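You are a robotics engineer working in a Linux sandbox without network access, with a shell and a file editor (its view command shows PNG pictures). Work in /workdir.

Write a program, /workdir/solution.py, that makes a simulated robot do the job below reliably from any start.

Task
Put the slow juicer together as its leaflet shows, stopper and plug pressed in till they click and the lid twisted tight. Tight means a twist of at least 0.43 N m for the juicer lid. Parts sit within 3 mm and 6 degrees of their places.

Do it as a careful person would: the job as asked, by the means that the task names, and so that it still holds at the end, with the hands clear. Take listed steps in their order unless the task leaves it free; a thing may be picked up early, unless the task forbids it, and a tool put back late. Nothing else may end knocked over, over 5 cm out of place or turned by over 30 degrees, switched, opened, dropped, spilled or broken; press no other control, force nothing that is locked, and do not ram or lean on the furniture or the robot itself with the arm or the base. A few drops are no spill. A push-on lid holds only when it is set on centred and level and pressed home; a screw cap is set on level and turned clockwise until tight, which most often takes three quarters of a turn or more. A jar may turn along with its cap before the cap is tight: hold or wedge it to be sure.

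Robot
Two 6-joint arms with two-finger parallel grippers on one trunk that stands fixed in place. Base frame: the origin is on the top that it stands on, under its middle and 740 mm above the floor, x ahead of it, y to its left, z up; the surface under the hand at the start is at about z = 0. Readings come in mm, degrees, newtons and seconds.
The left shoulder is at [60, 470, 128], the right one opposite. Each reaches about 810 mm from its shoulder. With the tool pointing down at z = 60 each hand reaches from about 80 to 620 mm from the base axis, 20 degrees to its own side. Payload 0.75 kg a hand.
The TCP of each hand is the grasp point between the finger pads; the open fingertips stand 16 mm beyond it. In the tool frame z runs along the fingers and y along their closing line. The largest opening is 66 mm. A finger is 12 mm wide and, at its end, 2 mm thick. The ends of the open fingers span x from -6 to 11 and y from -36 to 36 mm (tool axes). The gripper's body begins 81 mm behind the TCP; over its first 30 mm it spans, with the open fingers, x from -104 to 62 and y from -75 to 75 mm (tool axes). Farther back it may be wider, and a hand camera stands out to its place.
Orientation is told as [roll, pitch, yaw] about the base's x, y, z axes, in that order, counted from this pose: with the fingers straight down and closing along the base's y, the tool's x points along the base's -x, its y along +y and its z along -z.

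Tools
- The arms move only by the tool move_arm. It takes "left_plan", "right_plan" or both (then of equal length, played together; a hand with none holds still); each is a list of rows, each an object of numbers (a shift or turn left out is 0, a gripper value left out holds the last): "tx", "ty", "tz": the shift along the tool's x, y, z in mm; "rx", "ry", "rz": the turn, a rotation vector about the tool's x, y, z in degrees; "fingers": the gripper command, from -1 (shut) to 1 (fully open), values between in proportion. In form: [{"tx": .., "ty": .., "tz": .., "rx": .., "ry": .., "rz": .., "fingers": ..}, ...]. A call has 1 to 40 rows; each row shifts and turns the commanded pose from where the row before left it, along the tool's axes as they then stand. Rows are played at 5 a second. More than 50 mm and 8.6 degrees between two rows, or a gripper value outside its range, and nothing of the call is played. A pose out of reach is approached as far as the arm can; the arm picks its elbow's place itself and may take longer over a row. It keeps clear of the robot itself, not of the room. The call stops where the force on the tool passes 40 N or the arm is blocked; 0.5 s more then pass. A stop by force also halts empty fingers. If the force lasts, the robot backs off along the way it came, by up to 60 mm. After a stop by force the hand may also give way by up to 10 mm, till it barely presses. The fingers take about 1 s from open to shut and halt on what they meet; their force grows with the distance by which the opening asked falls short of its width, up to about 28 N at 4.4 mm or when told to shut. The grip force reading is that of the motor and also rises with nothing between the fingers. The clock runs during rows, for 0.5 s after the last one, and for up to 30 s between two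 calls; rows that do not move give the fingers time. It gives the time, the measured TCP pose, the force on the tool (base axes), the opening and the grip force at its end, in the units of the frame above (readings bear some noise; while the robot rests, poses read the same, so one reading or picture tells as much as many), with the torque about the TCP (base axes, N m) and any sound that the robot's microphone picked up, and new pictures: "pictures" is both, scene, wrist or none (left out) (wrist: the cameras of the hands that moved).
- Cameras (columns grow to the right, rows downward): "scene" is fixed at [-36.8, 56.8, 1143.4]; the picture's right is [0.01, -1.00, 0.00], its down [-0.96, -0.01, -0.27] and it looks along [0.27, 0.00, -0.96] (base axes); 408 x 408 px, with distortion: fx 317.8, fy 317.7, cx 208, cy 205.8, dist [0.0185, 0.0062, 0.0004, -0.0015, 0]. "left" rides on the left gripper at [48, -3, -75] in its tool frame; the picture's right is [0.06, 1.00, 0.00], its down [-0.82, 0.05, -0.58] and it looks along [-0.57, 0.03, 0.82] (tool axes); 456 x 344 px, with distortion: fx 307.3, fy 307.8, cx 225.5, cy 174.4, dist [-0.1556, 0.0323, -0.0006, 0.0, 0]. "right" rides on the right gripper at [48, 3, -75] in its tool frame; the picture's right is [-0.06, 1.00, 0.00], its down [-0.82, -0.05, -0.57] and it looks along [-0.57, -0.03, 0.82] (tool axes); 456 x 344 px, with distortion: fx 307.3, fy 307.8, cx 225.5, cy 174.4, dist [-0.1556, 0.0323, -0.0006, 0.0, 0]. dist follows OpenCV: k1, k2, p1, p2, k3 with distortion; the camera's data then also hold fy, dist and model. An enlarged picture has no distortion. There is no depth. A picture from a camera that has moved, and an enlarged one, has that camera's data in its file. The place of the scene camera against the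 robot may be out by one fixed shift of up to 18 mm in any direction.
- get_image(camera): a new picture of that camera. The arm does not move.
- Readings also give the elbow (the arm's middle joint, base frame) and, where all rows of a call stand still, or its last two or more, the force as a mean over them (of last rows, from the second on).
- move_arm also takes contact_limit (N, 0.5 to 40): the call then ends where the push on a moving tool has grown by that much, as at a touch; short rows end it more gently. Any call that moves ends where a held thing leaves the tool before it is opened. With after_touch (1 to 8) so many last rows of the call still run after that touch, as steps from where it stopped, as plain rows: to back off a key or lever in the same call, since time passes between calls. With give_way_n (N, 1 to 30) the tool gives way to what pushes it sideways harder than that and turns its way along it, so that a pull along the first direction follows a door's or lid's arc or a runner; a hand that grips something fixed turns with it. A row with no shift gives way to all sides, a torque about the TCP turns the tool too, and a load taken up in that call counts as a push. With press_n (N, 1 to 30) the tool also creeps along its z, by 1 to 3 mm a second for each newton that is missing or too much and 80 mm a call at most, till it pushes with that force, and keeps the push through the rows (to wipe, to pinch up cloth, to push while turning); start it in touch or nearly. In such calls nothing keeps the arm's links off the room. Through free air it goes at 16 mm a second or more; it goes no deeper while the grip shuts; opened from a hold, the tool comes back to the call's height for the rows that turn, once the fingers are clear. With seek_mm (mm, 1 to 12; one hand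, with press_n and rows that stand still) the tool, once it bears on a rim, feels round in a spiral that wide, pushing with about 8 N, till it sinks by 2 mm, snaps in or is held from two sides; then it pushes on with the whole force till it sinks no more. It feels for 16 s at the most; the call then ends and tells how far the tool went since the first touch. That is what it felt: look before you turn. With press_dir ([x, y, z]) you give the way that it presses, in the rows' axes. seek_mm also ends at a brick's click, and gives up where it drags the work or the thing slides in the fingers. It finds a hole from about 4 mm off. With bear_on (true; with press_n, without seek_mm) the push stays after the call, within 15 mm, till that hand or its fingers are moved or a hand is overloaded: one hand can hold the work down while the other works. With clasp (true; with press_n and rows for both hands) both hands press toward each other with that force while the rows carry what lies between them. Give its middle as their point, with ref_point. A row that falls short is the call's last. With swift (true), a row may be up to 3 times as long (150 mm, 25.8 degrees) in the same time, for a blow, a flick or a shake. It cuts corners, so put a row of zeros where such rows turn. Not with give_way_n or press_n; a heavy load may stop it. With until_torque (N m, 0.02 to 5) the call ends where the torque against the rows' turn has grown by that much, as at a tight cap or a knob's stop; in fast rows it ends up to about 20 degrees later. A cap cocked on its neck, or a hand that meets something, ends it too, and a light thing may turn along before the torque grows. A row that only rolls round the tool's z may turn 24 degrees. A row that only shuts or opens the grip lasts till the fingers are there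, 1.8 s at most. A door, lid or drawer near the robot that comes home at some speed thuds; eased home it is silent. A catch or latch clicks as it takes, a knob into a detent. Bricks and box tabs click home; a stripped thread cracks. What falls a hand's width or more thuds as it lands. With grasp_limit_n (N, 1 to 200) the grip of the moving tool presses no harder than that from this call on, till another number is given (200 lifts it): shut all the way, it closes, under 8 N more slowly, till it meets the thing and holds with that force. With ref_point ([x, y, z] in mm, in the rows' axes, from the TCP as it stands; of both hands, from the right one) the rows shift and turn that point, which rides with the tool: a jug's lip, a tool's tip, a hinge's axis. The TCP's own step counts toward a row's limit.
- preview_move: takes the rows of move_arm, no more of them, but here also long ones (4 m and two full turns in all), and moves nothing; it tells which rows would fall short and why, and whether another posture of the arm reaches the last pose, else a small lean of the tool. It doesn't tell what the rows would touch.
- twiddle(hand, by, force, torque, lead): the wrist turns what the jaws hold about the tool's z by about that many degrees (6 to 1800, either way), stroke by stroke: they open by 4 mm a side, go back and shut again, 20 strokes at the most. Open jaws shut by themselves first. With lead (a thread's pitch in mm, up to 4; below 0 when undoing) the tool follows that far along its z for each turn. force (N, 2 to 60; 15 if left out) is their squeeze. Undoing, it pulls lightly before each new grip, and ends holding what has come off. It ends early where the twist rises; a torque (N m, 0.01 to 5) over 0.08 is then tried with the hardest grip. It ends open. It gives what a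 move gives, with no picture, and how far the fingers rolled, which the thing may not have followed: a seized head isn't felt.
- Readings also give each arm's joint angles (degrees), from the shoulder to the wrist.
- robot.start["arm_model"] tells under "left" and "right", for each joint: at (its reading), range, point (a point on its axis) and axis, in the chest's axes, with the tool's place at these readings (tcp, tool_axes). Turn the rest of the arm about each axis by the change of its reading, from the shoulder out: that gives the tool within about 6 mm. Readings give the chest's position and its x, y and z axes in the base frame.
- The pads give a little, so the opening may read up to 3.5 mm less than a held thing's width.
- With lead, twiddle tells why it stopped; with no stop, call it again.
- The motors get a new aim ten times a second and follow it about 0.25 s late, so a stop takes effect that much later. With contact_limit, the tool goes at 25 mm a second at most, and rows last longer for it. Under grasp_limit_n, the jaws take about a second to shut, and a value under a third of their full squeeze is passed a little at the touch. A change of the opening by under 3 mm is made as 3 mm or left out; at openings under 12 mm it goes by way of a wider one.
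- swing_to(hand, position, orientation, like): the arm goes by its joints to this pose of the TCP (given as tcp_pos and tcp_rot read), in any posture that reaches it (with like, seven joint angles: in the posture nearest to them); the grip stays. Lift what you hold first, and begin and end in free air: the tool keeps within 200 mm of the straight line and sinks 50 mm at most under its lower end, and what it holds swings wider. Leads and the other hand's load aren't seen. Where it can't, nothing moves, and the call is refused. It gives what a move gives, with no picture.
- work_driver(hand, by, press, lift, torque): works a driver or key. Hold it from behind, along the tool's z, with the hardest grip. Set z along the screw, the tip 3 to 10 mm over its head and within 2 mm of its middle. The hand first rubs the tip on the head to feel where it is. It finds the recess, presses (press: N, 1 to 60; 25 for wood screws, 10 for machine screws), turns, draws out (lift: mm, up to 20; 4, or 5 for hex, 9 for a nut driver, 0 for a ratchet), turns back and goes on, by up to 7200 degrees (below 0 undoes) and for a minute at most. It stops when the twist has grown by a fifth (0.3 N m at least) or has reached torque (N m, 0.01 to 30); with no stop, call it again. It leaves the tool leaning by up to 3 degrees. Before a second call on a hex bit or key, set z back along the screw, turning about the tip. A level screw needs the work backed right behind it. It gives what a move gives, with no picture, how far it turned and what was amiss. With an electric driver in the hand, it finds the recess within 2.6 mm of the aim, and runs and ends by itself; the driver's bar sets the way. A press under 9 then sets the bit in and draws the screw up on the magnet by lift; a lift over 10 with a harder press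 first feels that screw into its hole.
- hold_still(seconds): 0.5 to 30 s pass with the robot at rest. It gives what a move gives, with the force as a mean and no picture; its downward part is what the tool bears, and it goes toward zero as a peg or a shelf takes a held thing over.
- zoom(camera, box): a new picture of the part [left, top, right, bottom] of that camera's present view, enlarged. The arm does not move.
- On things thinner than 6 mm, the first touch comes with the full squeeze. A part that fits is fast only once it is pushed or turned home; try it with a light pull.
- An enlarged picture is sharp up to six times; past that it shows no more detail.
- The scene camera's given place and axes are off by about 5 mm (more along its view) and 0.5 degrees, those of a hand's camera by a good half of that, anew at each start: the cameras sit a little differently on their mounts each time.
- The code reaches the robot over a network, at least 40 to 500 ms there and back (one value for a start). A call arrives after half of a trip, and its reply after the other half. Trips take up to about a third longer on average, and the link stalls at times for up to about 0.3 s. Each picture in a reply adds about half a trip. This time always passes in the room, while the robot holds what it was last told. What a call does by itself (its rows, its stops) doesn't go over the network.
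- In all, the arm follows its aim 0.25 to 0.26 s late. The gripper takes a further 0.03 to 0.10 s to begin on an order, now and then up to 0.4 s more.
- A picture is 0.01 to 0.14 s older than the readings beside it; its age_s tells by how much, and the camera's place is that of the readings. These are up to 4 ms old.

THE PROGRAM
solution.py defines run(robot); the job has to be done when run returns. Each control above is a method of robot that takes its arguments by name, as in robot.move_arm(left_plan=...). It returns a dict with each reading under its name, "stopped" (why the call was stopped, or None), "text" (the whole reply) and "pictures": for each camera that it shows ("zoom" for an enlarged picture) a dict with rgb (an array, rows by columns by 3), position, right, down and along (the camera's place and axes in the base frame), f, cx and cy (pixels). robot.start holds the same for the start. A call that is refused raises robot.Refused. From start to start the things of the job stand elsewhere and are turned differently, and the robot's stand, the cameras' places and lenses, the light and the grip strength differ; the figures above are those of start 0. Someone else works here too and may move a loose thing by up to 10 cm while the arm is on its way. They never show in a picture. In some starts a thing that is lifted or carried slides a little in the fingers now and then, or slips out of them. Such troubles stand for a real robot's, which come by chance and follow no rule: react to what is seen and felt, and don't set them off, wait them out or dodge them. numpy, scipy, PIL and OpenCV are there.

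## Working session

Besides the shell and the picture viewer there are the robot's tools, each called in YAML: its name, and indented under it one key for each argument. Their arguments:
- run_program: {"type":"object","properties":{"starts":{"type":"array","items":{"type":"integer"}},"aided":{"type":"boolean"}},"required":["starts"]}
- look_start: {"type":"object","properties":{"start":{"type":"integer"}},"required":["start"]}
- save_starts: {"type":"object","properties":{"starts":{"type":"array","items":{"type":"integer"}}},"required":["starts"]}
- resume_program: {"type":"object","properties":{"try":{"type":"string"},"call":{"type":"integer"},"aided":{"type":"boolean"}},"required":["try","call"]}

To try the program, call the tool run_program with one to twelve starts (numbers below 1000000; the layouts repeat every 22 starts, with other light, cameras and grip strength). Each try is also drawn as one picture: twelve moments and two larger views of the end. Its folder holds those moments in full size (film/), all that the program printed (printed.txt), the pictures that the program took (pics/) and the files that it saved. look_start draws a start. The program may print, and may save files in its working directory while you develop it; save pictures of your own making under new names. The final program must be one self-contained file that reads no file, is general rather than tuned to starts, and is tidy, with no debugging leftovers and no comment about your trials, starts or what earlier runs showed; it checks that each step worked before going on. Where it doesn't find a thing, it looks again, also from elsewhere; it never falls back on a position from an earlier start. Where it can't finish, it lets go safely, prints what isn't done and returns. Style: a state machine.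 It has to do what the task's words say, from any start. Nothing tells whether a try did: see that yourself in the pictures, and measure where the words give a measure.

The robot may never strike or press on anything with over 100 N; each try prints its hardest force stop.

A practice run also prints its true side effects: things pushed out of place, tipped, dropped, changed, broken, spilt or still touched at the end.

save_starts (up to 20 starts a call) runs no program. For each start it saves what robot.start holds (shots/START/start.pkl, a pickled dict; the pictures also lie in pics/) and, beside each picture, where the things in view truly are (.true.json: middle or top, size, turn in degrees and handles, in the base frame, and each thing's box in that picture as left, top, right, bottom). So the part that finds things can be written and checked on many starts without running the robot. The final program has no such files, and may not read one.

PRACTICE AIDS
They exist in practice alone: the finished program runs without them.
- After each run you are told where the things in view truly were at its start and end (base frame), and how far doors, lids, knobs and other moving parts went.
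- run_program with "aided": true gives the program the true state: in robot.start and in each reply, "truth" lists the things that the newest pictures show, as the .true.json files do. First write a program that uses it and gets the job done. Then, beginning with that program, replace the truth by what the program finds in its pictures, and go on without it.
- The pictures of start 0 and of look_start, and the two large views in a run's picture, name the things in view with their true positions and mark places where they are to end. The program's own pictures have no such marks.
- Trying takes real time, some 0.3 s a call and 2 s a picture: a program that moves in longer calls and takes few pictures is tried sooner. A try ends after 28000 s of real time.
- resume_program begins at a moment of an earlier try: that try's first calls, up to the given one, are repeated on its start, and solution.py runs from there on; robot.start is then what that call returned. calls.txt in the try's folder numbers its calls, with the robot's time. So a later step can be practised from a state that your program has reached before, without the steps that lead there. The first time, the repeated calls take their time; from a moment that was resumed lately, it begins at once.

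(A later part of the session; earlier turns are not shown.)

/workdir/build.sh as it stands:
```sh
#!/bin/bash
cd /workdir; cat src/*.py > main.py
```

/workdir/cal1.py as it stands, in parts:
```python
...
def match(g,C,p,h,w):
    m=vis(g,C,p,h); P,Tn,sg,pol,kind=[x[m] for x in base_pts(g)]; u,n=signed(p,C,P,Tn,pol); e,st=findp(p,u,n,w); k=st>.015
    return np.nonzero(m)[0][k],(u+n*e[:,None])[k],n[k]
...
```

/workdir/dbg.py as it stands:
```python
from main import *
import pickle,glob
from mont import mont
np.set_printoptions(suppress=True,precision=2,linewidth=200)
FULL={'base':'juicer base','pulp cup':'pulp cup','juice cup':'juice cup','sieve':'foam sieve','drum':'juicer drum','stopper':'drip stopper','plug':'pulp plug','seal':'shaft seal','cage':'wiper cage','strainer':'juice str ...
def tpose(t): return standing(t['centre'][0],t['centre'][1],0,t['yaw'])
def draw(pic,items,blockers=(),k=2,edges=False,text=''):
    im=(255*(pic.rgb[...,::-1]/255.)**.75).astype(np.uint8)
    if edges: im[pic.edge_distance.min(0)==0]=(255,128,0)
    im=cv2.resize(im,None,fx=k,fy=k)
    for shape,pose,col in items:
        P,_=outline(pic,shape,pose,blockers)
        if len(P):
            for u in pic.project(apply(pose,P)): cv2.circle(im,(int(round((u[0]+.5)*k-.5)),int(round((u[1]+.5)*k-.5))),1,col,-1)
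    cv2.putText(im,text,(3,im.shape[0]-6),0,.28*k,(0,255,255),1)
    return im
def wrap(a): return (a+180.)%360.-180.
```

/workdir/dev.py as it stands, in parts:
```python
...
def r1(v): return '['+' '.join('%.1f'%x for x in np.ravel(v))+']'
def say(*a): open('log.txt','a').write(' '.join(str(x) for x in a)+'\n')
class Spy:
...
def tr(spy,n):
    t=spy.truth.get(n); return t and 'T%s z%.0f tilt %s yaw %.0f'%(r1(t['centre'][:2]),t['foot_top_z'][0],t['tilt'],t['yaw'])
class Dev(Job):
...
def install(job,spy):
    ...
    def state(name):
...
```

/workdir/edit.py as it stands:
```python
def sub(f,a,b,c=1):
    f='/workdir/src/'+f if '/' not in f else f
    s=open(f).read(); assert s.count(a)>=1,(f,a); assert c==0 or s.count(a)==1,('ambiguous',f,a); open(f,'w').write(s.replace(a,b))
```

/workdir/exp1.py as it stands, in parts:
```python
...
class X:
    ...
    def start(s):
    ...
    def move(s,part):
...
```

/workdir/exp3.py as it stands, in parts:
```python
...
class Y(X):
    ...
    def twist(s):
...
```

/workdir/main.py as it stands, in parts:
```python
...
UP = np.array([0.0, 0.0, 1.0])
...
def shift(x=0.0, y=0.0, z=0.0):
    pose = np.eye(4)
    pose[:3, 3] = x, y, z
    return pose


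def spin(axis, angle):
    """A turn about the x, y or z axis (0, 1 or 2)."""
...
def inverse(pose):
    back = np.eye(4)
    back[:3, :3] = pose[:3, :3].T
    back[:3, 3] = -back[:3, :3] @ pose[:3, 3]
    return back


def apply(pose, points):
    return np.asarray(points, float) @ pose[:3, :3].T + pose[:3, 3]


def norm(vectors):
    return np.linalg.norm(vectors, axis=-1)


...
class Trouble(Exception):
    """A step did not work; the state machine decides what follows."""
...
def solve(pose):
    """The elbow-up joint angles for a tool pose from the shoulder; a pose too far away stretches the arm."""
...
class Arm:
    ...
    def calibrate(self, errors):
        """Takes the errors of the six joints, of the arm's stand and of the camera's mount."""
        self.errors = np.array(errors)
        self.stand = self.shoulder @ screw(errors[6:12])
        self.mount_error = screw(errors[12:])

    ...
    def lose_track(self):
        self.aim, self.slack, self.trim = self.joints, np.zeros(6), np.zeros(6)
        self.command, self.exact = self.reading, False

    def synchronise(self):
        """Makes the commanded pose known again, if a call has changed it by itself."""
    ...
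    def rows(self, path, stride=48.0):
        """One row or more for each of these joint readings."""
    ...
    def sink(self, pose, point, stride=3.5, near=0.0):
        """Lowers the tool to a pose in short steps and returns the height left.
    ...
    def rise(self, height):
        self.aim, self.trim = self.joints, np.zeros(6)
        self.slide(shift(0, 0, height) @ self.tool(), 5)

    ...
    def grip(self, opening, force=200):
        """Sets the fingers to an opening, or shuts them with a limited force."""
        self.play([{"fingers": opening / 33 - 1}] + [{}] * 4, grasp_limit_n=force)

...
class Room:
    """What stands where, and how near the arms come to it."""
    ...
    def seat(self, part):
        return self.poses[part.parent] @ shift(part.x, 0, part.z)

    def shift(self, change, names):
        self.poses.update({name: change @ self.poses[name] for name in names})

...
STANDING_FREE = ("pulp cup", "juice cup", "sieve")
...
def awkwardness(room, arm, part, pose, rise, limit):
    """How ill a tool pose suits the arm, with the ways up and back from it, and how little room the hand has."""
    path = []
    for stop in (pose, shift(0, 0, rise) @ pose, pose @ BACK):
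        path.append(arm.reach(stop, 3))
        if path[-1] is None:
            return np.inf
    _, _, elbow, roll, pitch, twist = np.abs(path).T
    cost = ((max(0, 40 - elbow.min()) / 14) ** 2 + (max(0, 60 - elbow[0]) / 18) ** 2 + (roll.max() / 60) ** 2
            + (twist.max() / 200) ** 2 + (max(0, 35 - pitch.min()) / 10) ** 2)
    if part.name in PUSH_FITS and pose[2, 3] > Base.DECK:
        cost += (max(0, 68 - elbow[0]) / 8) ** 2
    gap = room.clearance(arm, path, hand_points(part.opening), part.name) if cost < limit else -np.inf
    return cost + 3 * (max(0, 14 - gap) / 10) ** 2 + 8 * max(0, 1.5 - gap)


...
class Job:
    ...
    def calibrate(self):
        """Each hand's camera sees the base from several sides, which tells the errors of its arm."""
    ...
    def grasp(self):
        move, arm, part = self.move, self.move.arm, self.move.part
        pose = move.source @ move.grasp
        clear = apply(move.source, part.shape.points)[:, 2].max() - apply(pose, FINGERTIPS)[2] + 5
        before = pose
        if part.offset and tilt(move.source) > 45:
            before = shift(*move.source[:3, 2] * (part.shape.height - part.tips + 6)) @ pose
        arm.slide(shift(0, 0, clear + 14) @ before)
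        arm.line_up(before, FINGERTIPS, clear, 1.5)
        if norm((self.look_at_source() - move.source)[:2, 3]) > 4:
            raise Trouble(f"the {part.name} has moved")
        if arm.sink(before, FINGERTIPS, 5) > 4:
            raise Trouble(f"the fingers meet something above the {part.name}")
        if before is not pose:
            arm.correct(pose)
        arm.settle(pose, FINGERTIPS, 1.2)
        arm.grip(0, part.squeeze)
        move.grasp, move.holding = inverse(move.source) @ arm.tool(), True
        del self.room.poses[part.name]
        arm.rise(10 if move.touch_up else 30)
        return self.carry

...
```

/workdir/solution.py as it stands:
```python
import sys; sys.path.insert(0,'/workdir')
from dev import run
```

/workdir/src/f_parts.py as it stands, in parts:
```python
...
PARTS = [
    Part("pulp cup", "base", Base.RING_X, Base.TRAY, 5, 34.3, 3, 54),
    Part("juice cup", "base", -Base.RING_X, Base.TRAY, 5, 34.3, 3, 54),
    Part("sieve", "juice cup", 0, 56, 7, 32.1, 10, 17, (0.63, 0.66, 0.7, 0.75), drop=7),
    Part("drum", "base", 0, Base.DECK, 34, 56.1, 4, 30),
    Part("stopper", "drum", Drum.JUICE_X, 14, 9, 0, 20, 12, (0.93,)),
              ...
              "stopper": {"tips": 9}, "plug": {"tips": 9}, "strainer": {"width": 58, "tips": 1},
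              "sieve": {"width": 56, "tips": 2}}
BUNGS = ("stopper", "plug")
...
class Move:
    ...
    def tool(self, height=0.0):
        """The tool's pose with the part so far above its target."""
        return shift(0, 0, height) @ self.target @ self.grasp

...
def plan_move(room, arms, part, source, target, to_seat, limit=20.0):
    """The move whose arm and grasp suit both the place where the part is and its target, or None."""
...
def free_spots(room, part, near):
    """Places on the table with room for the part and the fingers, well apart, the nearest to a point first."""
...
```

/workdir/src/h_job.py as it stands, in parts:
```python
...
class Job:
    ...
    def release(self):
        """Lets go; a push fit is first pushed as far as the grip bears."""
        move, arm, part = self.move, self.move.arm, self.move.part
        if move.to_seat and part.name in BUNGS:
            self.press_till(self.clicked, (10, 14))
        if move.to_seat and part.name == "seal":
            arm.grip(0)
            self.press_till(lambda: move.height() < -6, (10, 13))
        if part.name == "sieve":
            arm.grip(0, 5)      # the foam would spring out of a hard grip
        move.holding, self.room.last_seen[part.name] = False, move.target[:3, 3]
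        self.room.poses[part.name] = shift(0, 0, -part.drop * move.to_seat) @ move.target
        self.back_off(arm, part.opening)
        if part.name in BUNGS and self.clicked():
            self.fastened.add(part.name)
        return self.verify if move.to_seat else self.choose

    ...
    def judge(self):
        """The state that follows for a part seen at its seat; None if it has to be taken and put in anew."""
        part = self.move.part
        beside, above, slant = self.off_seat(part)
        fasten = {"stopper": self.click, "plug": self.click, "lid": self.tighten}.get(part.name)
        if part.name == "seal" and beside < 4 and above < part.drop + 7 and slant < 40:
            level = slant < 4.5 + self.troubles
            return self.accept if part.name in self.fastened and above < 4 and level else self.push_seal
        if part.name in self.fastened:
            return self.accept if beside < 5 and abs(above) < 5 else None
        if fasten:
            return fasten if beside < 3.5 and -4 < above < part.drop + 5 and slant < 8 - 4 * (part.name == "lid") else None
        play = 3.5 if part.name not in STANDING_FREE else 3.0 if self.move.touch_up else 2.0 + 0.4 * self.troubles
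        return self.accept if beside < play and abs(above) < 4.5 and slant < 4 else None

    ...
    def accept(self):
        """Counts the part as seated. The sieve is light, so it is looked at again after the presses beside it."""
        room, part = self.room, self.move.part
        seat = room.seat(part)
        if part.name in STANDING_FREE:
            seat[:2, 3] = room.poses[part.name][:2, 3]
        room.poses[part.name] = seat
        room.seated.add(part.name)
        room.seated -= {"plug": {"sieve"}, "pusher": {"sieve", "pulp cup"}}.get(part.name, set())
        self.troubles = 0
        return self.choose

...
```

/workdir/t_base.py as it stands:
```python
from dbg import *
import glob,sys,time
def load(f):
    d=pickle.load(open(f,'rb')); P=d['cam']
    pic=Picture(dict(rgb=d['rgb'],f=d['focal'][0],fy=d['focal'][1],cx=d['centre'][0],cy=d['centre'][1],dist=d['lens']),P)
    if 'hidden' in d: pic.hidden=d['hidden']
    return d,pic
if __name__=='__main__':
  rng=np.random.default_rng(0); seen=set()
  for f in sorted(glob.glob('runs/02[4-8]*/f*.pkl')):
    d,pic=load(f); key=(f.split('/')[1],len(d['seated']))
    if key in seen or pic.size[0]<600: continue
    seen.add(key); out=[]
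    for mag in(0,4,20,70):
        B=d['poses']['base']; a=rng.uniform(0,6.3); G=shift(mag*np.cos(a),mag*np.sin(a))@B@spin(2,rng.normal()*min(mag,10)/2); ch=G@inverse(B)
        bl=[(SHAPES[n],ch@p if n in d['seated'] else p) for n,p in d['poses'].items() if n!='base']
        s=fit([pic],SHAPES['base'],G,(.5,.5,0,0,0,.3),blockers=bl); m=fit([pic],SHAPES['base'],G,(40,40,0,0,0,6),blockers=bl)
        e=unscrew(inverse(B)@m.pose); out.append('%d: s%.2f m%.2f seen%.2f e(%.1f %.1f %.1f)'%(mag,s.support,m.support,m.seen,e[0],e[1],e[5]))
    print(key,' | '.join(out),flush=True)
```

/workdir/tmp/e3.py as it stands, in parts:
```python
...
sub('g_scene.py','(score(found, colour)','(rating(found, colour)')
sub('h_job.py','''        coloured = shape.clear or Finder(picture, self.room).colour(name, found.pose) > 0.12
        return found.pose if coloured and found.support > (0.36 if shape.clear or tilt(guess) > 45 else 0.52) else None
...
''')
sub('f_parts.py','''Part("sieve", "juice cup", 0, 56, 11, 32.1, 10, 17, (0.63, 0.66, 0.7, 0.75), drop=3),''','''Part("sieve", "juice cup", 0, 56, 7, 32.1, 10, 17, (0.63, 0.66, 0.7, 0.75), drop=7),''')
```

```bash
cd /workdir && cat > tmp/e4.py <<'EOF'
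from edit import sub
sub('f_parts.py','''              "sieve": {"width": 56, "tips": 2}}''','''              "sieve": {"width": 56, "tips": 2}, "seal": {"tips": -2.5}}''')
sub('h_job.py','''        if part.name == "sieve":
            arm.grip(0, 5)      # the foam would spring out of a hard grip
''','''        if part.name == "sieve":
            arm.grip(0, 5)      # the foam has to be round again before it fits the cup
            with contextlib.suppress(Trouble):
                arm.sink(move.tool((2.5 - part.drop) * move.to_seat), move.foot, 2.5, near=5)
''')
sub('h_job.py','''3.0 if self.move.touch_up else 2.0 + 0.4 * self.troubles''','''3.0 if self.move.touch_up else 1.7 + 0.4 * self.troubles''')
sub('h_job.py','''            seat[:2, 3] = room.poses[part.name][:2, 3]
''','''            seat[:2, 3] = (seat + room.poses[part.name])[:2, 3] / 2
''')
EOF
python tmp/e4.py; ./build.sh; cat > exp12.py <<'EOF'
from dev import *
def steps(job,state,stop):
    while state and not stop(state):
        try: state=state()
        except Trouble as e: job.troubles+=1; state=job.recover if job.troubles<5 else None
def run(robot):
    import dev; dev.T0=time.time()
    spy=Spy(robot); job=spy.job=Dev(spy); job.C=np.eye(4); job.until=None; install(job,spy); room=job.room
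    room.seated.add('pulp cup'); keep=room.seated; room.seated=set()
    steps(job,job.survey,lambda s:s.__name__=='choose'); room.seated.add('pulp cup'); part=PARTS[2]
    steps(job,job.choose,lambda s:'juice cup' in room.seated)
    rng=np.random.default_rng(1); arms=job.arms
    for k in range(5):
        spy.get_image(camera='scene'); c0=np.array(spy.truth['juice cup']['centre'][:2])
        steps(job,job.choose,lambda s:'sieve' in room.seated)
        spy.get_image(camera='scene'); m=job.move; c=np.array(spy.truth['juice cup']['centre'][:2]); s=np.array(spy.truth['sieve']['centre']); y=(m.target-m.tool())[:2,3]; y=m.tool()[:2,1]*np.sign(m.tool()[:2,1]@y)
        ring=apply(tpose(spy.truth['base']),(-132,0,0))[:2]
        say('####',m.arm.side,'y',r1(y),'cup',r1(c0-ring),'->',r1(c-ring),'sieve',r1(s[:2]-ring),s[2],spy.truth['sieve']['tilt'])
        if k==4: break
        room.seated.discard('sieve'); arm=arms[k%2]; m=None
        for spot in itertools.islice(free_spots(room,part,np.array([200,-150 if arm.side=='right' else 150])),12):
            m=plan_move(room,[arm],part,room.poses['sieve'],spot,False,6)
            if m: break
        if not m: say('#### no spot'); continue
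        job.move=m; j=job.judge; job.judge=lambda:None; steps(job,job.approach,lambda s:s.__name__=='choose'); job.judge=j
    say('END')
EOF
printf "import sys; sys.path.insert(0,'/workdir')\nfrom exp12 import run\n" > solution.py
```

```text
(no output)
```

run_program:
  starts: [9,11]
  aided: true

```text
start 9: the program ran to its end; ended at 715 s after 408 calls; force stops 0; side effects: none; picture: runs/036_start9/film.png
truly, at the start (base frame, mm): juicer base middle [361.0, -65.0, 69.0], turned -90.0 degrees; juice cup middle [267.0, -417.0, 35.0], turned -94.0 degrees; pulp cup middle [516.0, -340.0, 35.0], turned -160.0 degrees; foam sieve middle [217.0, -182.0, 12.0], turned 110.0 degrees; juicer drum middle [521.0, 203.0, 25.0], turned -90.0 degrees; shaft seal middle [228.0, -43.0, 5.0], turned -127.0 degrees; wiper cage middle [490.0, -500.0, 28.0], turned -118.0 degrees; juice strainer middle [649.0, -372.0, 33.0], turned 163.0 degrees; juicer auger middle [290.0, -329.0, 35.0], turned -88.0 degrees; feed hopper middle [514.0, -227.0, 18.0], turned -92.0 degrees; food pusher middle [307.0, 162.0, 40.0], turned -153.0 degrees; drip stopper middle [155.0, 61.0, 11.0], turned -20.0 degrees; pulp plug middle [245.0, 94.0, 11.0], turned 128.0 degrees; juicer lid middle [357.0, 317.0, 46.0], turned 116.0 degrees; locking bone middle [285.0, 480.0, 11.0], turned -90.0 degrees; puzzle slider middle [375.0, 480.0, 14.0], turned -90.0 degrees
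truly, at the end (base frame, mm): juicer base middle [361.0, -65.0, 69.0], turned -90.0 degrees; juice cup middle [357.0, 65.0, 47.0], turned -63.0 degrees; pulp cup middle [516.0, -340.0, 35.0], turned -160.0 degrees; foam sieve middle [358.0, 65.0, 80.0], turned 165.0 degrees; juicer drum middle [521.0, 203.0, 25.0], turned -90.0 degrees; shaft seal middle [228.0, -43.0, 5.0], turned -127.0 degrees; wiper cage middle [490.0, -500.0, 28.0], turned -118.0 degrees; juice strainer middle [649.0, -372.0, 33.0], turned 163.0 degrees; juicer auger middle [290.0, -329.0, 35.0], turned -88.0 degrees; feed hopper middle [514.0, -227.0, 18.0], turned -92.0 degrees; food pusher middle [307.0, 162.0, 40.0], turned -153.0 degrees; drip stopper middle [155.0, 61.0, 11.0], turned -20.0 degrees; pulp plug middle [245.0, 94.0, 11.0], turned 128.0 degrees; juicer lid middle [357.0, 317.0, 46.0], turned 116.0 degrees; feeder cover middle [200.0, -715.0, 15.0], turned -90.0 degrees; nectar basin middle [200.0, -950.0, 34.0], turned -90.0 degrees
verify: the sieve is 1.8 mm beside and -1.3 mm above its place, tilted by 0 degrees
verify: the sieve is 2.2 mm beside and -0.2 mm above its place, tilted by 1 degrees

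start 11: the program ran to its end; ended at 658 s after 408 calls; force stops 0; side effects: none; picture: runs/036_start11/film.png
truly, at the start (base frame, mm): juicer base middle [316.0, -68.0, 69.0], turned -88.0 degrees; juice cup middle [201.0, -364.0, 35.0], turned -13.0 degrees; pulp cup middle [205.0, -494.0, 35.0], turned -75.0 degrees; foam sieve middle [139.0, -177.0, 12.0], turned 162.0 degrees; juicer drum middle [475.0, 190.0, 25.0], turned -90.0 degrees; shaft seal middle [146.0, -57.0, 5.0], turned -68.0 degrees; wiper cage middle [386.0, -331.0, 28.0], turned -106.0 degrees; juice strainer middle [650.0, -369.0, 33.0], turned 115.0 degrees; juicer auger middle [389.0, -454.0, 35.0], turned 111.0 degrees; feed hopper middle [475.0, -200.0, 18.0], turned -90.0 degrees; food pusher middle [142.0, 31.0, 40.0], turned 45.0 degrees; drip stopper middle [471.0, -40.0, 11.0], turned -68.0 degrees; pulp plug middle [284.0, -353.0, 11.0], turned -167.0 degrees; juicer lid middle [149.0, 243.0, 46.0], turned 113.0 degrees; puzzle slider middle [325.0, 480.0, 14.0], turned -90.0 degrees; locking bone middle [235.0, 480.0, 11.0], turned -90.0 degrees
truly, at the end (base frame, mm): juicer base middle [316.0, -68.0, 69.0], turned -88.0 degrees; juice cup middle [313.0, 64.0, 47.0], turned 46.0 degrees; pulp cup middle [205.0, -494.0, 35.0], turned -75.0 degrees; foam sieve middle [313.0, 63.0, 80.0], turned -86.0 degrees; juicer drum middle [475.0, 190.0, 25.0], turned -90.0 degrees; shaft seal middle [146.0, -57.0, 5.0], turned -68.0 degrees; wiper cage middle [386.0, -331.0, 28.0], turned -106.0 degrees; juice strainer middle [650.0, -369.0, 33.0], turned 115.0 degrees; juicer auger middle [389.0, -454.0, 35.0], turned 111.0 degrees; feed hopper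 middle [475.0, -200.0, 18.0], turned -90.0 degrees; food pusher middle [142.0, 31.0, 40.0], turned 45.0 degrees; drip stopper middle [471.0, -40.0, 11.0], turned -68.0 degrees; pulp plug middle [284.0, -353.0, 11.0], turned -167.0 degrees; juicer lid middle [149.0, 243.0, 46.0], turned 113.0 degrees; feeder leaflet middle [429.0, -950.0, 133.0], turned -90.0 degrees; juicer leaflet middle [634.0, -70.0, 133.0], turned -90.0 degrees
verify: the juice cup is 2.3 mm beside and -0.6 mm above its place, tilted by 1 degrees
verify: the sieve is 2.3 mm beside and -0.5 mm above its place, tilted by 0 degrees
verify: the sieve is 1.9 mm beside and -0.3 mm above its place, tilted by 1 degrees
```

```bash
cd /workdir; grep -h "####\|TROUBLE\|PRINT" runs/036_*/log.txt | cut -c1-160;  grep -h " sink " runs/036_*/log.txt | cut -c1-130 | head -8
```

```text
 PRINT verify: the juice cup is 2.3 mm beside and -0.6 mm above its place, tilted by 1 degrees
 PRINT verify: the sieve is 2.3 mm beside and -0.5 mm above its place, tilted by 0 degrees
#### left y [-0.9 -0.5] cup [0.6 1.1] -> [2.6 0.1] sieve [0.6 0.1] 80.0 0
#### right y [1.0 0.3] cup [-1.4 -1.9] -> [-1.4 -1.9] sieve [-0.4 -0.9] 80.0 0
 PRINT verify: the sieve is 1.9 mm beside and -0.3 mm above its place, tilted by 1 degrees
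#### left y [0.8 0.5] cup [0.6 -1.9] -> [0.6 -0.9] sieve [-0.4 -0.9] 80.0 0
#### right y [0.9 0.4] cup [-1.4 -1.9] -> [-1.4 -1.9] sieve [0.6 -1.9] 80.0 0
#### left y [-0.8 -0.6] cup [2.6 -0.9] -> [1.6 0.1] sieve [1.6 -0.9] 80.0 0
#### right y [1.0 -0.3] cup [-2.0 -1.0] -> [-2.0 -1.0] sieve [-2.0 -1.0] 80.0 0
#### right y [1.0 -0.3] cup [-3.0 -2.0] -> [-3.0 -1.0] sieve [-2.0 -1.0] 80.0 0
#### left y [0.8 0.6] cup [-4.0 0.0] -> [-4.0 0.0] sieve [-3.0 0.0] 80.0 0
 PRINT verify: the sieve is 1.8 mm beside and -1.3 mm above its place, tilted by 0 degrees
#### left y [0.9 0.4] cup [-4.0 -2.0] -> [-4.0 -1.0] sieve [-3.0 0.0] 80.0 0
 PRINT verify: the sieve is 2.2 mm beside and -0.2 mm above its place, tilted by 1 degrees
 TROUBLE verify the sieve is 2.4 mm beside and -0.4 mm above its place, tilted by 0 degrees
#### left y [0.9 0.5] cup [-4.0 0.0] -> [-4.0 -2.0] sieve [-3.0 -2.0] 80.0 0
   [91] sink  -1.2 foot [1.0 -0.8 -5.7] tilt 0.4 [6.4 16.4 2.3] 6.6 P -18/4.4 -18/3.1 -16/-1.2
   [127] sink  0.3 foot [-0.1 -0.7 -4.2] tilt 0.3 [1.0 -2.6 5.9] 6.3 P -4/2.3 -5/0.3
   [165] sink  -1.7 foot [-0.3 0.1 -1.7] tilt 0.4 [-0.8 -1.4 3.7] 7.6 P 
   [201] sink  0.3 foot [0.5 0.1 -4.2] tilt 0.2 [4.2 10.0 0.3] 6.3 P -15/0.3
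   [234] sink  -0.2 foot [-0.1 -0.1 -0.2] tilt 0.2 [-1.9 1.1 2.7] 6.3 P 
   [262] sink  -0.1 foot [-1.7 1.1 -4.6] tilt 0.7 [-8.6 10.0 -2.0] 7.6 P 
   [294] sink  -1.7 foot [-0.1 1.0 -1.7] tilt 0.6 [-0.3 -0.2 6.5] 6.3 P 
   [329] sink  -2.9 foot [0.5 -0.7 -7.4] tilt 0.1 [4.5 11.7 -0.4] 7.9 P -20/2.5 -20/2.5 -19/-2.9
```

```bash
cd /workdir && cat > tmp/t13.py <<'EOF'
from t_base import *
import os
f=[f for f in sorted(glob.glob('runs/035_start23/p*.pkl')) if (lambda d:d['name']=='hopper' and d['kind']=='hold')(pickle.load(open(f,'rb')))][0]
d=pickle.load(open(f,'rb')); c=[pickle.load(open(g,'rb')) for g in glob.glob('tmp/cal3_*')]; c=min(c,key=lambda c:norm((c['base']-d['poses']['base']).ravel()))
class A(Arm):
    def __init__(s,side,e): s.side=side; s.outward=1 if side=='left' else -1; s.shoulder=shift(60,470*s.outward,128); s.calibrate(e)
arm=A('right',c['errors'][0]); R=Room(); R.poses=d['poses']; R.seated=d['seated']; part=PARTS[11]
for g in (d['grasp'],inverse(d['pose'])@d['fingers'][1]):
  for t in range(0,360,45):
    P=R.seat(part)@spin(2,t)@g
    print(t,[np.round(solve(inverse(arm.stand)@Q)-arm.errors[:6]).astype(int).tolist() for Q in(P,P@BACK)],round(awkwardness(R,arm,part,P,34,45),1))
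EOF
python tmp/t13.py
```

```text
0 [[61, 20, 55, 2, 104, 153], [61, 27, 32, 2, 120, 153]] inf
45 [[57, 15, 62, 2, 102, 104], [57, 20, 43, 2, 116, 104]] 0.3
90 [[53, 18, 59, 1, 104, 55], [53, 24, 38, 1, 118, 55]] 0.1
135 [[51, 26, 45, 1, 109, 8], [51, 39, 11, 1, 130, 8]] inf
180 [[53, 44, 14, 1, 122, -36], [53, 41, 11, 1, 128, -36]] inf
225 [[56, 46, 11, 1, 123, -78], [56, 42, 11, 1, 127, -78]] inf
270 [[60, 45, 11, 1, 123, -119], [60, 41, 11, 1, 127, -119]] inf
315 [[62, 30, 38, 1, 111, -162], [62, 40, 11, 1, 129, -161]] inf
0 [[61, 21, 54, 3, 106, 159], [60, 29, 28, 3, 123, 160]] inf
45 [[57, 17, 60, 2, 105, 111], [57, 23, 39, 2, 119, 111]] inf
90 [[54, 19, 57, 0, 105, 62], [54, 26, 34, 0, 121, 61]] inf
135 [[52, 26, 45, -1, 109, 15], [52, 39, 11, -1, 130, 14]] inf
180 [[53, 39, 23, 0, 117, -29], [53, 41, 11, 0, 127, -30]] inf
225 [[56, 45, 11, 1, 122, -71], [56, 41, 11, 1, 126, -71]] inf
270 [[59, 45, 11, 2, 122, -112], [59, 41, 11, 2, 126, -112]] inf
315 [[61, 30, 39, 3, 111, -155], [61, 40, 11, 3, 129, -154]] inf
```

```bash
cd /workdir && cat > tmp/e5.py <<'EOF'
from edit import sub
sub('f_parts.py','''            + (twist.max() / 200) ** 2 + (max(0, 35 - pitch.min()) / 10) ** 2)''','''            + (twist.max() / 200) ** 2 + (max(0, twist.max() - 148) / 12) ** 2
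            + (max(0, 35 - pitch.min()) / 10) ** 2 + (max(0, pitch.max() - 108) / 7) ** 2)''')
sub('h_job.py','''        arm.grip(0, part.squeeze)
        move.grasp, move.holding = inverse(move.source) @ arm.tool(), True
        del self.room.poses[part.name]
        arm.rise(10 if move.touch_up else 30)
''','''        in_cup = part.name == "sieve" and move.source[2, 3] > 50     # squashed foam would push the cup aside
        arm.grip(0, 5 if in_cup else part.squeeze)
        move.grasp, move.holding = inverse(move.source) @ arm.tool(), True
        del self.room.poses[part.name]
        arm.rise(10 if move.touch_up else 30)
        if in_cup:
            arm.grip(0)
''')
sub('h_job.py','''        play = 3.5 if part.name not in STANDING_FREE else 3.0 if self.move.touch_up else 1.7 + 0.4 * self.troubles
''','''        play = 3.5 if part.name not in STANDING_FREE else 2.8 if self.move.touch_up else 2.4 if part.name == "sieve" else 1.7
        play += 0.3 * self.troubles
''')
EOF
python tmp/e5.py; ./build.sh; python lint.py | tail -1; cp main.py solution.py; python -c "import ast;ast.parse(open('solution.py').read())"
```

```text
long []
```

run_program:
  starts: [24,25,26]

```text
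start 24: the program ran to its end; ended at 1421 s after 748 calls; force stops 0; side effects: none; picture: runs/037_start24/film.png
truly, at the start (base frame, mm): juicer base middle [370.0, -70.0, 69.0], turned -90.0 degrees; juice cup middle [185.0, -383.0, 35.0], turned 1.0 degrees; pulp cup middle [291.0, -330.0, 35.0], turned 14.0 degrees; foam sieve middle [221.0, -174.0, 12.0], turned -157.0 degrees; juicer drum middle [525.0, 190.0, 25.0], turned -90.0 degrees; shaft seal middle [518.0, -45.0, 5.0], turned -54.0 degrees; wiper cage middle [457.0, -325.0, 28.0], turned -94.0 degrees; juice strainer middle [636.0, -415.0, 33.0], turned 118.0 degrees; juicer auger middle [493.0, -447.0, 35.0], turned -176.0 degrees; feed hopper middle [525.0, -200.0, 18.0], turned -90.0 degrees; food pusher middle [104.0, 69.0, 40.0], turned -53.0 degrees; drip stopper middle [498.0, -106.0, 11.0], turned 148.0 degrees; pulp plug middle [237.0, -11.0, 11.0], turned -87.0 degrees; juicer lid middle [346.0, 214.0, 46.0], turned 169.0 degrees; locking bone middle [285.0, 480.0, 11.0], turned -90.0 degrees; puzzle slider middle [375.0, 480.0, 14.0], turned -90.0 degrees
truly, at the end (base frame, mm): juicer base middle [370.0, -70.0, 69.0], turned -90.0 degrees; juice cup middle [371.0, 62.0, 47.0], turned 30.0 degrees; pulp cup middle [369.0, -202.0, 47.0], turned 29.0 degrees; foam sieve middle [371.0, 63.0, 80.0], turned -118.0 degrees; juicer drum middle [370.0, -70.0, 130.0], turned -91.0 degrees; shaft seal middle [371.0, -70.0, 115.0], turned -21.0 degrees; feed hopper middle [370.0, -71.0, 243.0], turned -75.0 degrees; food pusher middle [370.0, -71.0, 234.0], turned -112.0 degrees; drip stopper middle [372.0, 8.0, 130.0], turned 120.0 degrees; juicer lid middle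 [370.0, -70.0, 191.0], turned -46.0 degrees; feeder cover middle [200.0, -715.0, 15.0], turned -90.0 degrees; nectar basin middle [200.0, -950.0, 34.0], turned -90.0 degrees; feeder leaflet middle [479.0, -950.0, 133.0], turned -90.0 degrees
approach: the juice cup is not where it was

start 25: the program ran to its end; ended at 1382 s after 701 calls; force stops 0; side effects: none; picture: runs/037_start25/film.png
truly, at the start (base frame, mm): juicer base middle [320.0, -70.0, 69.0], turned -90.0 degrees; juice cup middle [240.0, -371.0, 35.0], turned -180.0 degrees; pulp cup middle [206.0, -481.0, 35.0], turned 88.0 degrees; foam sieve middle [105.0, -225.0, 12.0], turned -63.0 degrees; juicer drum middle [475.0, 190.0, 25.0], turned -90.0 degrees; shaft seal middle [118.0, -92.0, 5.0], turned 66.0 degrees; wiper cage middle [424.0, -326.0, 28.0], turned 3.0 degrees; juice strainer middle [575.0, -385.0, 33.0], turned -132.0 degrees; juicer auger middle [402.0, -435.0, 35.0], turned 162.0 degrees; feed hopper middle [467.0, -201.0, 18.0], turned -84.0 degrees; food pusher middle [187.0, -2.0, 40.0], turned 159.0 degrees; drip stopper middle [360.0, 177.0, 11.0], turned 73.0 degrees; pulp plug middle [107.0, -341.0, 11.0], turned -76.0 degrees; juicer lid middle [140.0, 125.0, 46.0], turned -99.0 degrees; puzzle slider middle [325.0, 480.0, 14.0], turned -90.0 degrees; locking bone middle [235.0, 480.0, 11.0], turned -90.0 degrees
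truly, at the end (base frame, mm): juicer base middle [320.0, -70.0, 69.0], turned -90.0 degrees; juice cup middle [321.0, 63.0, 47.0], turned -106.0 degrees; pulp cup middle [320.0, -202.0, 47.0], turned 149.0 degrees; foam sieve middle [321.0, 62.0, 80.0], turned -30.0 degrees; juicer drum middle [320.0, -70.0, 130.0], turned -91.0 degrees; feed hopper middle [320.0, -70.0, 243.0], turned -55.0 degrees; food pusher middle [319.0, -70.0, 234.0], turned -171.0 degrees; drip stopper middle [322.0, 8.0, 130.0], turned 43.0 degrees; pulp plug middle [318.0, -149.0, 130.0], turned -60.0 degrees; juicer lid middle [320.0, -70.0, 191.0], turned 75.0 degrees; puzzle board middle [310.0, 810.0, 33.0], turned -90.0 degrees; feeder leaflet middle [429.0, -950.0, 133.0], turned -90.0 degrees; feeder cover middle [150.0, -715.0, 15.0], turned -90.0 degrees; nectar basin middle [150.0, -950.0, 34.0], turned -90.0 degrees; hiding cup middle [465.0, 840.0, 21.0], turned -90.0 degrees; locking bone middle [235.0, 565.0, 11.0], turned -90.0 degrees
verify: the pulp cup is 2.0 mm beside and -1.1 mm above its place, tilted by 0 degrees

start 26: the program ran to its end; ended at 1164 s after 685 calls; force stops 0; side effects: none; picture: runs/037_start26/film.png
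truly, at the start (base frame, mm): juicer base middle [289.0, -67.0, 69.0], turned -87.0 degrees; juice cup middle [140.0, -271.0, 35.0], turned -119.0 degrees; pulp cup middle [340.0, -497.0, 35.0], turned 97.0 degrees; foam sieve middle [119.0, -164.0, 12.0], turned 83.0 degrees; juicer drum middle [454.0, 179.0, 25.0], turned -89.0 degrees; shaft seal middle [163.0, -9.0, 5.0], turned 30.0 degrees; wiper cage middle [320.0, -349.0, 28.0], turned -144.0 degrees; juice strainer middle [613.0, -373.0, 33.0], turned -140.0 degrees; juicer auger middle [475.0, -465.0, 35.0], turned -180.0 degrees; feed hopper middle [471.0, -191.0, 18.0], turned -91.0 degrees; food pusher middle [107.0, 53.0, 40.0], turned -22.0 degrees; drip stopper middle [409.0, -12.0, 11.0], turned 149.0 degrees; pulp plug middle [487.0, 20.0, 11.0], turned 94.0 degrees; juicer lid middle [191.0, 239.0, 46.0], turned -87.0 degrees; puzzle slider middle [325.0, 480.0, 14.0], turned -90.0 degrees; puzzle wheel middle [445.0, 535.0, 11.0], turned -90.0 degrees
truly, at the end (base frame, mm): juicer base middle [289.0, -67.0, 69.0], turned -87.0 degrees; juice cup middle [281.0, 63.0, 47.0], turned -101.0 degrees; pulp cup middle [294.0, -200.0, 47.0], turned 159.0 degrees; foam sieve middle [282.0, 63.0, 80.0], turned 92.0 degrees; juicer drum middle [289.0, -67.0, 130.0], turned -89.0 degrees; feed hopper middle [289.0, -67.0, 243.0], turned -73.0 degrees; food pusher middle [289.0, -67.0, 234.0], turned -94.0 degrees; drip stopper middle [287.0, 11.0, 130.0], turned -179.0 degrees; pulp plug middle [290.0, -146.0, 130.0], turned 142.0 degrees; juicer lid middle [289.0, -67.0, 191.0], turned 75.0 degrees; feeder leaflet middle [429.0, -950.0, 133.0], turned -90.0 degrees; feeder cover middle [150.0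, -715.0, 15.0], turned -90.0 degrees; nectar basin middle [150.0, -950.0, 34.0], turned -90.0 degrees; feeder flower middle [120.0, -1100.0, 5.0], turned -56.0 degrees
verify: the pulp cup is 1.7 mm beside and -0.6 mm above its place, tilted by 0 degrees
```

```bash
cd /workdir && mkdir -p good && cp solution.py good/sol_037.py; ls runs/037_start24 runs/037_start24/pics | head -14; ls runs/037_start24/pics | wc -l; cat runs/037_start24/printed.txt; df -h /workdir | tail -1
```

```text
runs/037_start24:
calls.txt
film
film.png
pics
printed.txt
solution.py

runs/037_start24/pics:
000_left.json
000_left.png
000_right.json
000_right.png
000_scene.json
248
approach: the juice cup is not where it was
/dev/vda        252G  6.1G   76G   8% /
```

View /workdir/runs/037_start24/film.png

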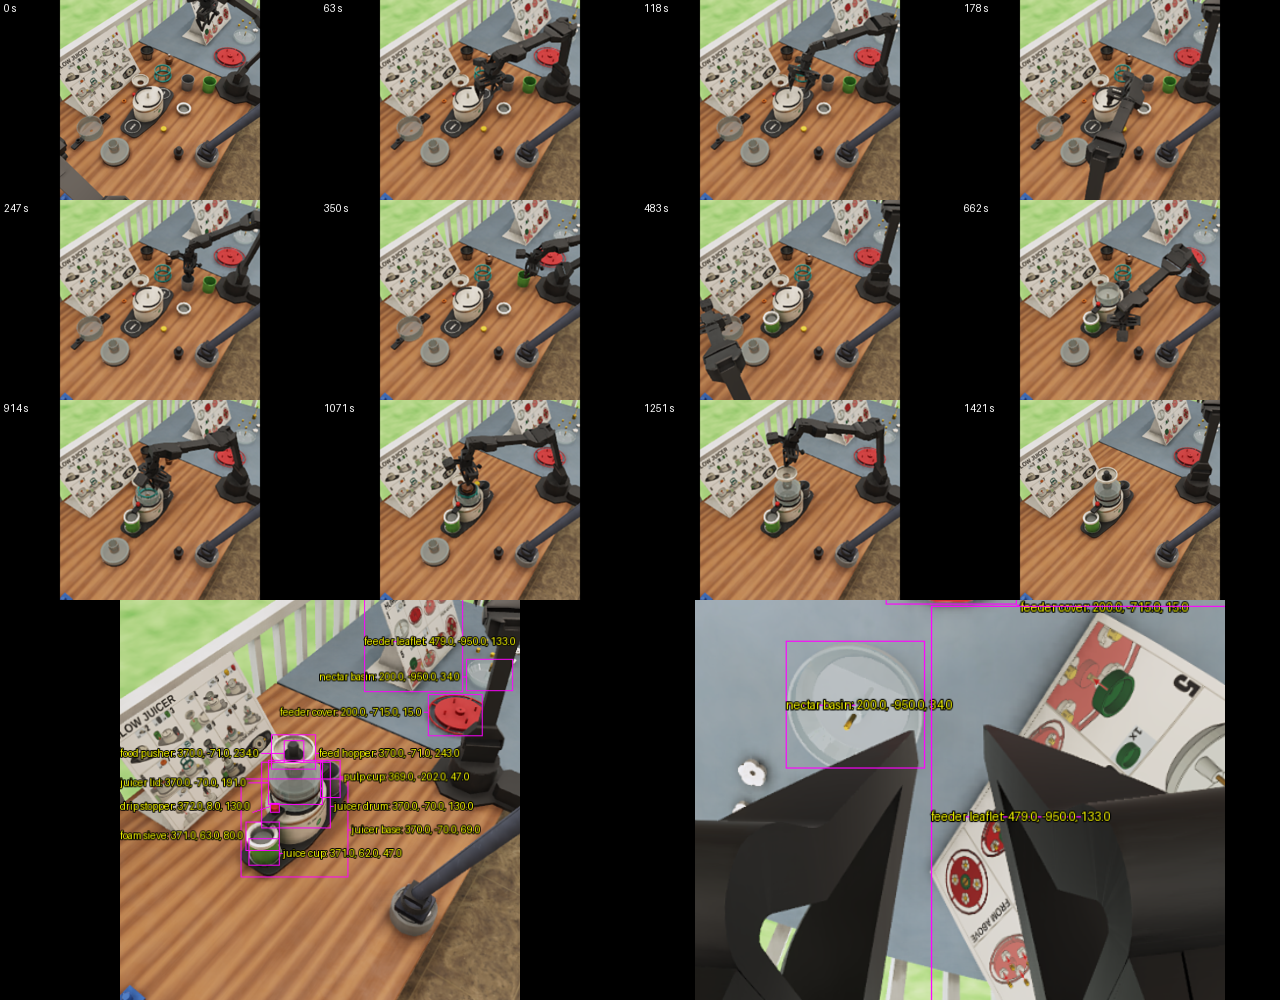

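```bash
cd /workdir && for f in runs/0[123]*/log.txt; do awk -v f=${f:5:11} '/^== /{p=$2" "$3} /^ *hold /{h=$0} /left the tool/&&/^ *\[/{match(h,/T\[.*/); print f,p,"| last hold",substr(h,RSTART,28),"|",substr($0,1,50); w=3} w>0&&/ at .*T\[/&&!/hold|look/{match($0,/T\[.*/); print "     ->",substr($0,RSTART,34); w=0}' $f; done; grep -l "left the tool" runs/*/printed.txt | tr '\n' ' '
```

```text
017_start1/ seal right | last hold T[322.0 -65.0] z155 tilt 2 y |     [282] None stopped in row 6 (right hand): the 
017_start1/ seal right | last hold T[322.0 -65.0] z155 tilt 2 y |     [284] None stopped in row 5 (right hand): the 
017_start1/ seal right | last hold T[319.0 -70.0] z111 tilt 2 y |     [303] None stopped in row 3 (right hand): the 
017_start3/ seal right | last hold T[322.0 -68.0] z156 tilt 3 y |     [285] None stopped in row 2 (right hand): the 
017_start3/ seal right | last hold T[322.0 -68.0] z156 tilt 3 y |     [300] None stopped in row 6 (right hand): the 
017_start5/ seal right | last hold T[282.0 -52.0] z154 tilt 2 y |     [299] None stopped in row 6 (right hand): the 
017_start5/ seal right | last hold T[282.0 -52.0] z154 tilt 2 y |     [315] None stopped in row 6 (right hand): the 
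017_start5/ seal right | last hold T[282.0 -52.0] z154 tilt 2 y |     [331] None stopped in row 6 (right hand): the 
028_start8/ sieve right | last hold T[318.0 60.0] z38 tilt 1 yaw |     [461] None stopped in row 5 (right hand): the 
     -> T[156.0 -212.0] z0 tilt 0 yaw -108
030_start0/ cage right | last hold T[377.0 -342.0] z26 tilt 1 y |     [352] None stopped in row 6 (right hand): the 
     -> T[396.0 -402.0] z0 tilt 0 yaw -80
030_start3/ hopper right | last hold T[460.0 -204.0] z20 tilt 1 y |     [591] None stopped in row 3 (right hand): the 
     -> T[457.0 -194.0] z0 tilt 0 yaw -90
032_start10 hopper right | last hold T[467.0 -193.0] z23 tilt 1 y |     [638] None stopped in row 4 (right hand): the 
     -> T[455.0 -151.0] z0 tilt 0 yaw -91
032_start7/ seal right | last hold T[347.0 -48.0] z156 tilt 2 y |     [350] None stopped in row 7 (right hand): the 
032_start7/ seal right | last hold T[347.0 -48.0] z156 tilt 2 y |     [378] None stopped in row 5 (right hand): the 
032_start7/ seal right | last hold T[347.0 -48.0] z156 tilt 2 y |     [404] None stopped in row 5 (right hand): the 
032_start7/ seal right | last hold T[347.0 -48.0] z156 tilt 2 y |     [434] None stopped in row 6 (right hand): the 
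032_start7/ seal right | last hold T[347.0 -48.0] z156 tilt 2 y |     [464] None stopped in row 5 (right hand): the 
032_start7/ seal right | last hold T[347.0 -48.0] z156 tilt 2 y |     [491] None stopped in row 8 (right hand): the 
032_start7/ seal right | last hold T[347.0 -48.0] z156 tilt 2 y |     [520] None stopped in row 5 (right hand): the 
032_start7/ seal right | last hold T[347.0 -48.0] z156 tilt 2 y |     [548] None stopped in row 5 (right hand): the 
032_start9/ auger right | last hold T[287.0 -332.0] z27 tilt 0 y |     [462] None stopped in row 13 (right hand): the
     -> T[355.0 -351.0] z-16 tilt 135 yaw 
034_start10 strainer right | last hold T[387.0 -340.0] z19 tilt 1 y |     [305] None stopped in row 13 (right hand): the
     -> T[362.0 -309.0] z0 tilt 0 yaw 164
034_start10 auger right | last hold T[215.0 -460.0] z7 tilt 77 y |     [533] None stopped in row 14 (right hand): the
     -> T[494.0 -423.0] z-18 tilt 80 yaw 8
034_start11 auger right | last hold T[373.0 -424.0] z6 tilt 77 y |     [70] None stopped in row 22 (right hand): the 
     -> T[392.0 -244.0] z-11 tilt 77 yaw -
034_start11 auger right | last hold T[373.0 -424.0] z6 tilt 77 y |     [106] None stopped in row 7 (right hand): the 
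     -> T[391.0 -245.0] z-12 tilt 77 yaw -
034_start11 auger right | last hold T[389.0 -237.0] z-8 tilt 49  |     [144] None stopped in row 2 (right hand): the 
     -> T[406.0 -235.0] z-11 tilt 77 yaw -
034_start5/ strainer right | last hold T[173.0 -318.0] z23 tilt 0 y |     [443] None stopped in row 7 (right hand): the 
     -> T[522.0 -370.0] z0 tilt 0 yaw 172
runs/013_start0/printed.txt runs/015_start0/printed.txt runs/015_start1/printed.txt runs/017_start1/printed.txt runs/017_start3/printed.txt runs/017_start5/printed.txt runs/030_start0/printed.txt runs/030_start3/printed.txt runs/032_start10/printed.txt runs/032_start7/printed.txt runs/032_start9/printed.txt 
```

```bash
cd /workdir && cat > exp13.py <<'EOF'
# full job with one made-up slip per listed part (practice only)
from dev import *
def run(robot,names=None,seed=0,**opt):
    import dev; dev.T0=time.time()
    spy=Spy(robot); job=spy.job=Dev(spy); job.C=np.eye(4); job.until=None; job.__dict__.update(opt); install(job,spy)
    rng=np.random.default_rng(int(abs(spy.start['pictures']['scene']['position'][1]))+seed); todo=set(names or [p.name for p in PARTS])
    for arm in job.arms:
        def play(rows,arm=arm,f=arm.play,**o):
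            m=job.move
            if m and m.holding and m.arm is arm and m.part.name in todo and sys._getframe(2).f_code.co_name=='travel' and len(rows)>6:
                todo.discard(m.part.name); k=int(rng.integers(1,min(36,max(3,int(len(rows)*.7))))); rows=[dict(r) for r in rows[:k+3]]
                rows[k]['fingers']=min(66,arm.opening+14)/33-1; f(rows); arm.grip(0); t=spy.truth.get(m.part.name)
                say('#### SLIP',m.part.name,'row',k,'hand',r1(arm.tool()[:3,3])); arm.lose_track(); raise Trouble('made-up slip')
            return f(rows,**o)
        arm.play=play
    def give_up():
        p=job.next_part; say('#### GAVE UP',p.name); job.troubles=0; job.room.seated.add(p.name); job.room.poses.setdefault(p.name,shift(3000))
        if job.move.holding: job.move.arm.synchronise(); job.move.arm.grip(66); job.move.holding=False
        return job.survey if p.name not in('drum','juice cup','lid') else None
    job.give_up=give_up
    try: job.run()
    finally:
        spy.get_image(camera='scene'); say('END t %.0f real %.0f calls %d'%(spy.t,time.time()-dev.T0,spy.n))
        for n in FULL: say('  ',n,tr(spy,n))
EOF
cat > tmp/b13.py <<'EOF'
import sys,re
for d in sys.argv[1:]:
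    print('##',d); out=''; end=False
    for l in open(d+'/log.txt'):
        l=l.strip().replace('.0 ',' ').replace('.0]',']')
        if end: out+=' |'+re.sub(r' tilt 0| yaw \S+','',l); continue
        if l.startswith('END'): end=True; out+='\n'+l; continue
        m=re.match(r'#### SLIP (.*) row \d+ hand \[.* (\d+)[.\d]*\]',l)
        if m: out+='\n%s h%s:'%(m[1],m[2]); continue
        if l.startswith('####'): out+=' '+l[5:]; continue
        m=re.match(r'inspect (.*?) (\d) ([\d.]+) (?:\(\'\[(.*?)\] z\S+ (\d+)\)|False) T\[(.*?)\] z(\S+) tilt (\d+)',l)
        if m:
            e=round(sum((float(a)-float(b))**2 for a,b in zip((m[4] or '0 0').split(),m[6].split()))**.5)
            out+=' i%s(%s %s z%s t%s/%s%s)'%(m[2],m[3],m[6],m[7],m[8],m[5],' e%d'%e if e>3 else ''); continue
        m=re.match(r'== (.*?) (right|left) lean (\d+) cost ([\d.]+) RELAY',l)
        if m: out+=' R%s%s'%(m[2][0],m[3]); continue
        if l.startswith('TROUBLE') and 'made-up' not in l: out+=' !'+re.sub(r'; the commanded.*|TROUBLE |the |stopped in row.*hand\)|\(the readings.*','',l)[:60]; continue
        if l.startswith('> search'): out+=' S'
        if l.startswith('PRINT'): out+=' '+l[6:70]
    print(out)
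EOF
printf "import sys; sys.path.insert(0,'/workdir')\nfrom exp13 import run\n" > solution.py
```

```text
(no output)
```

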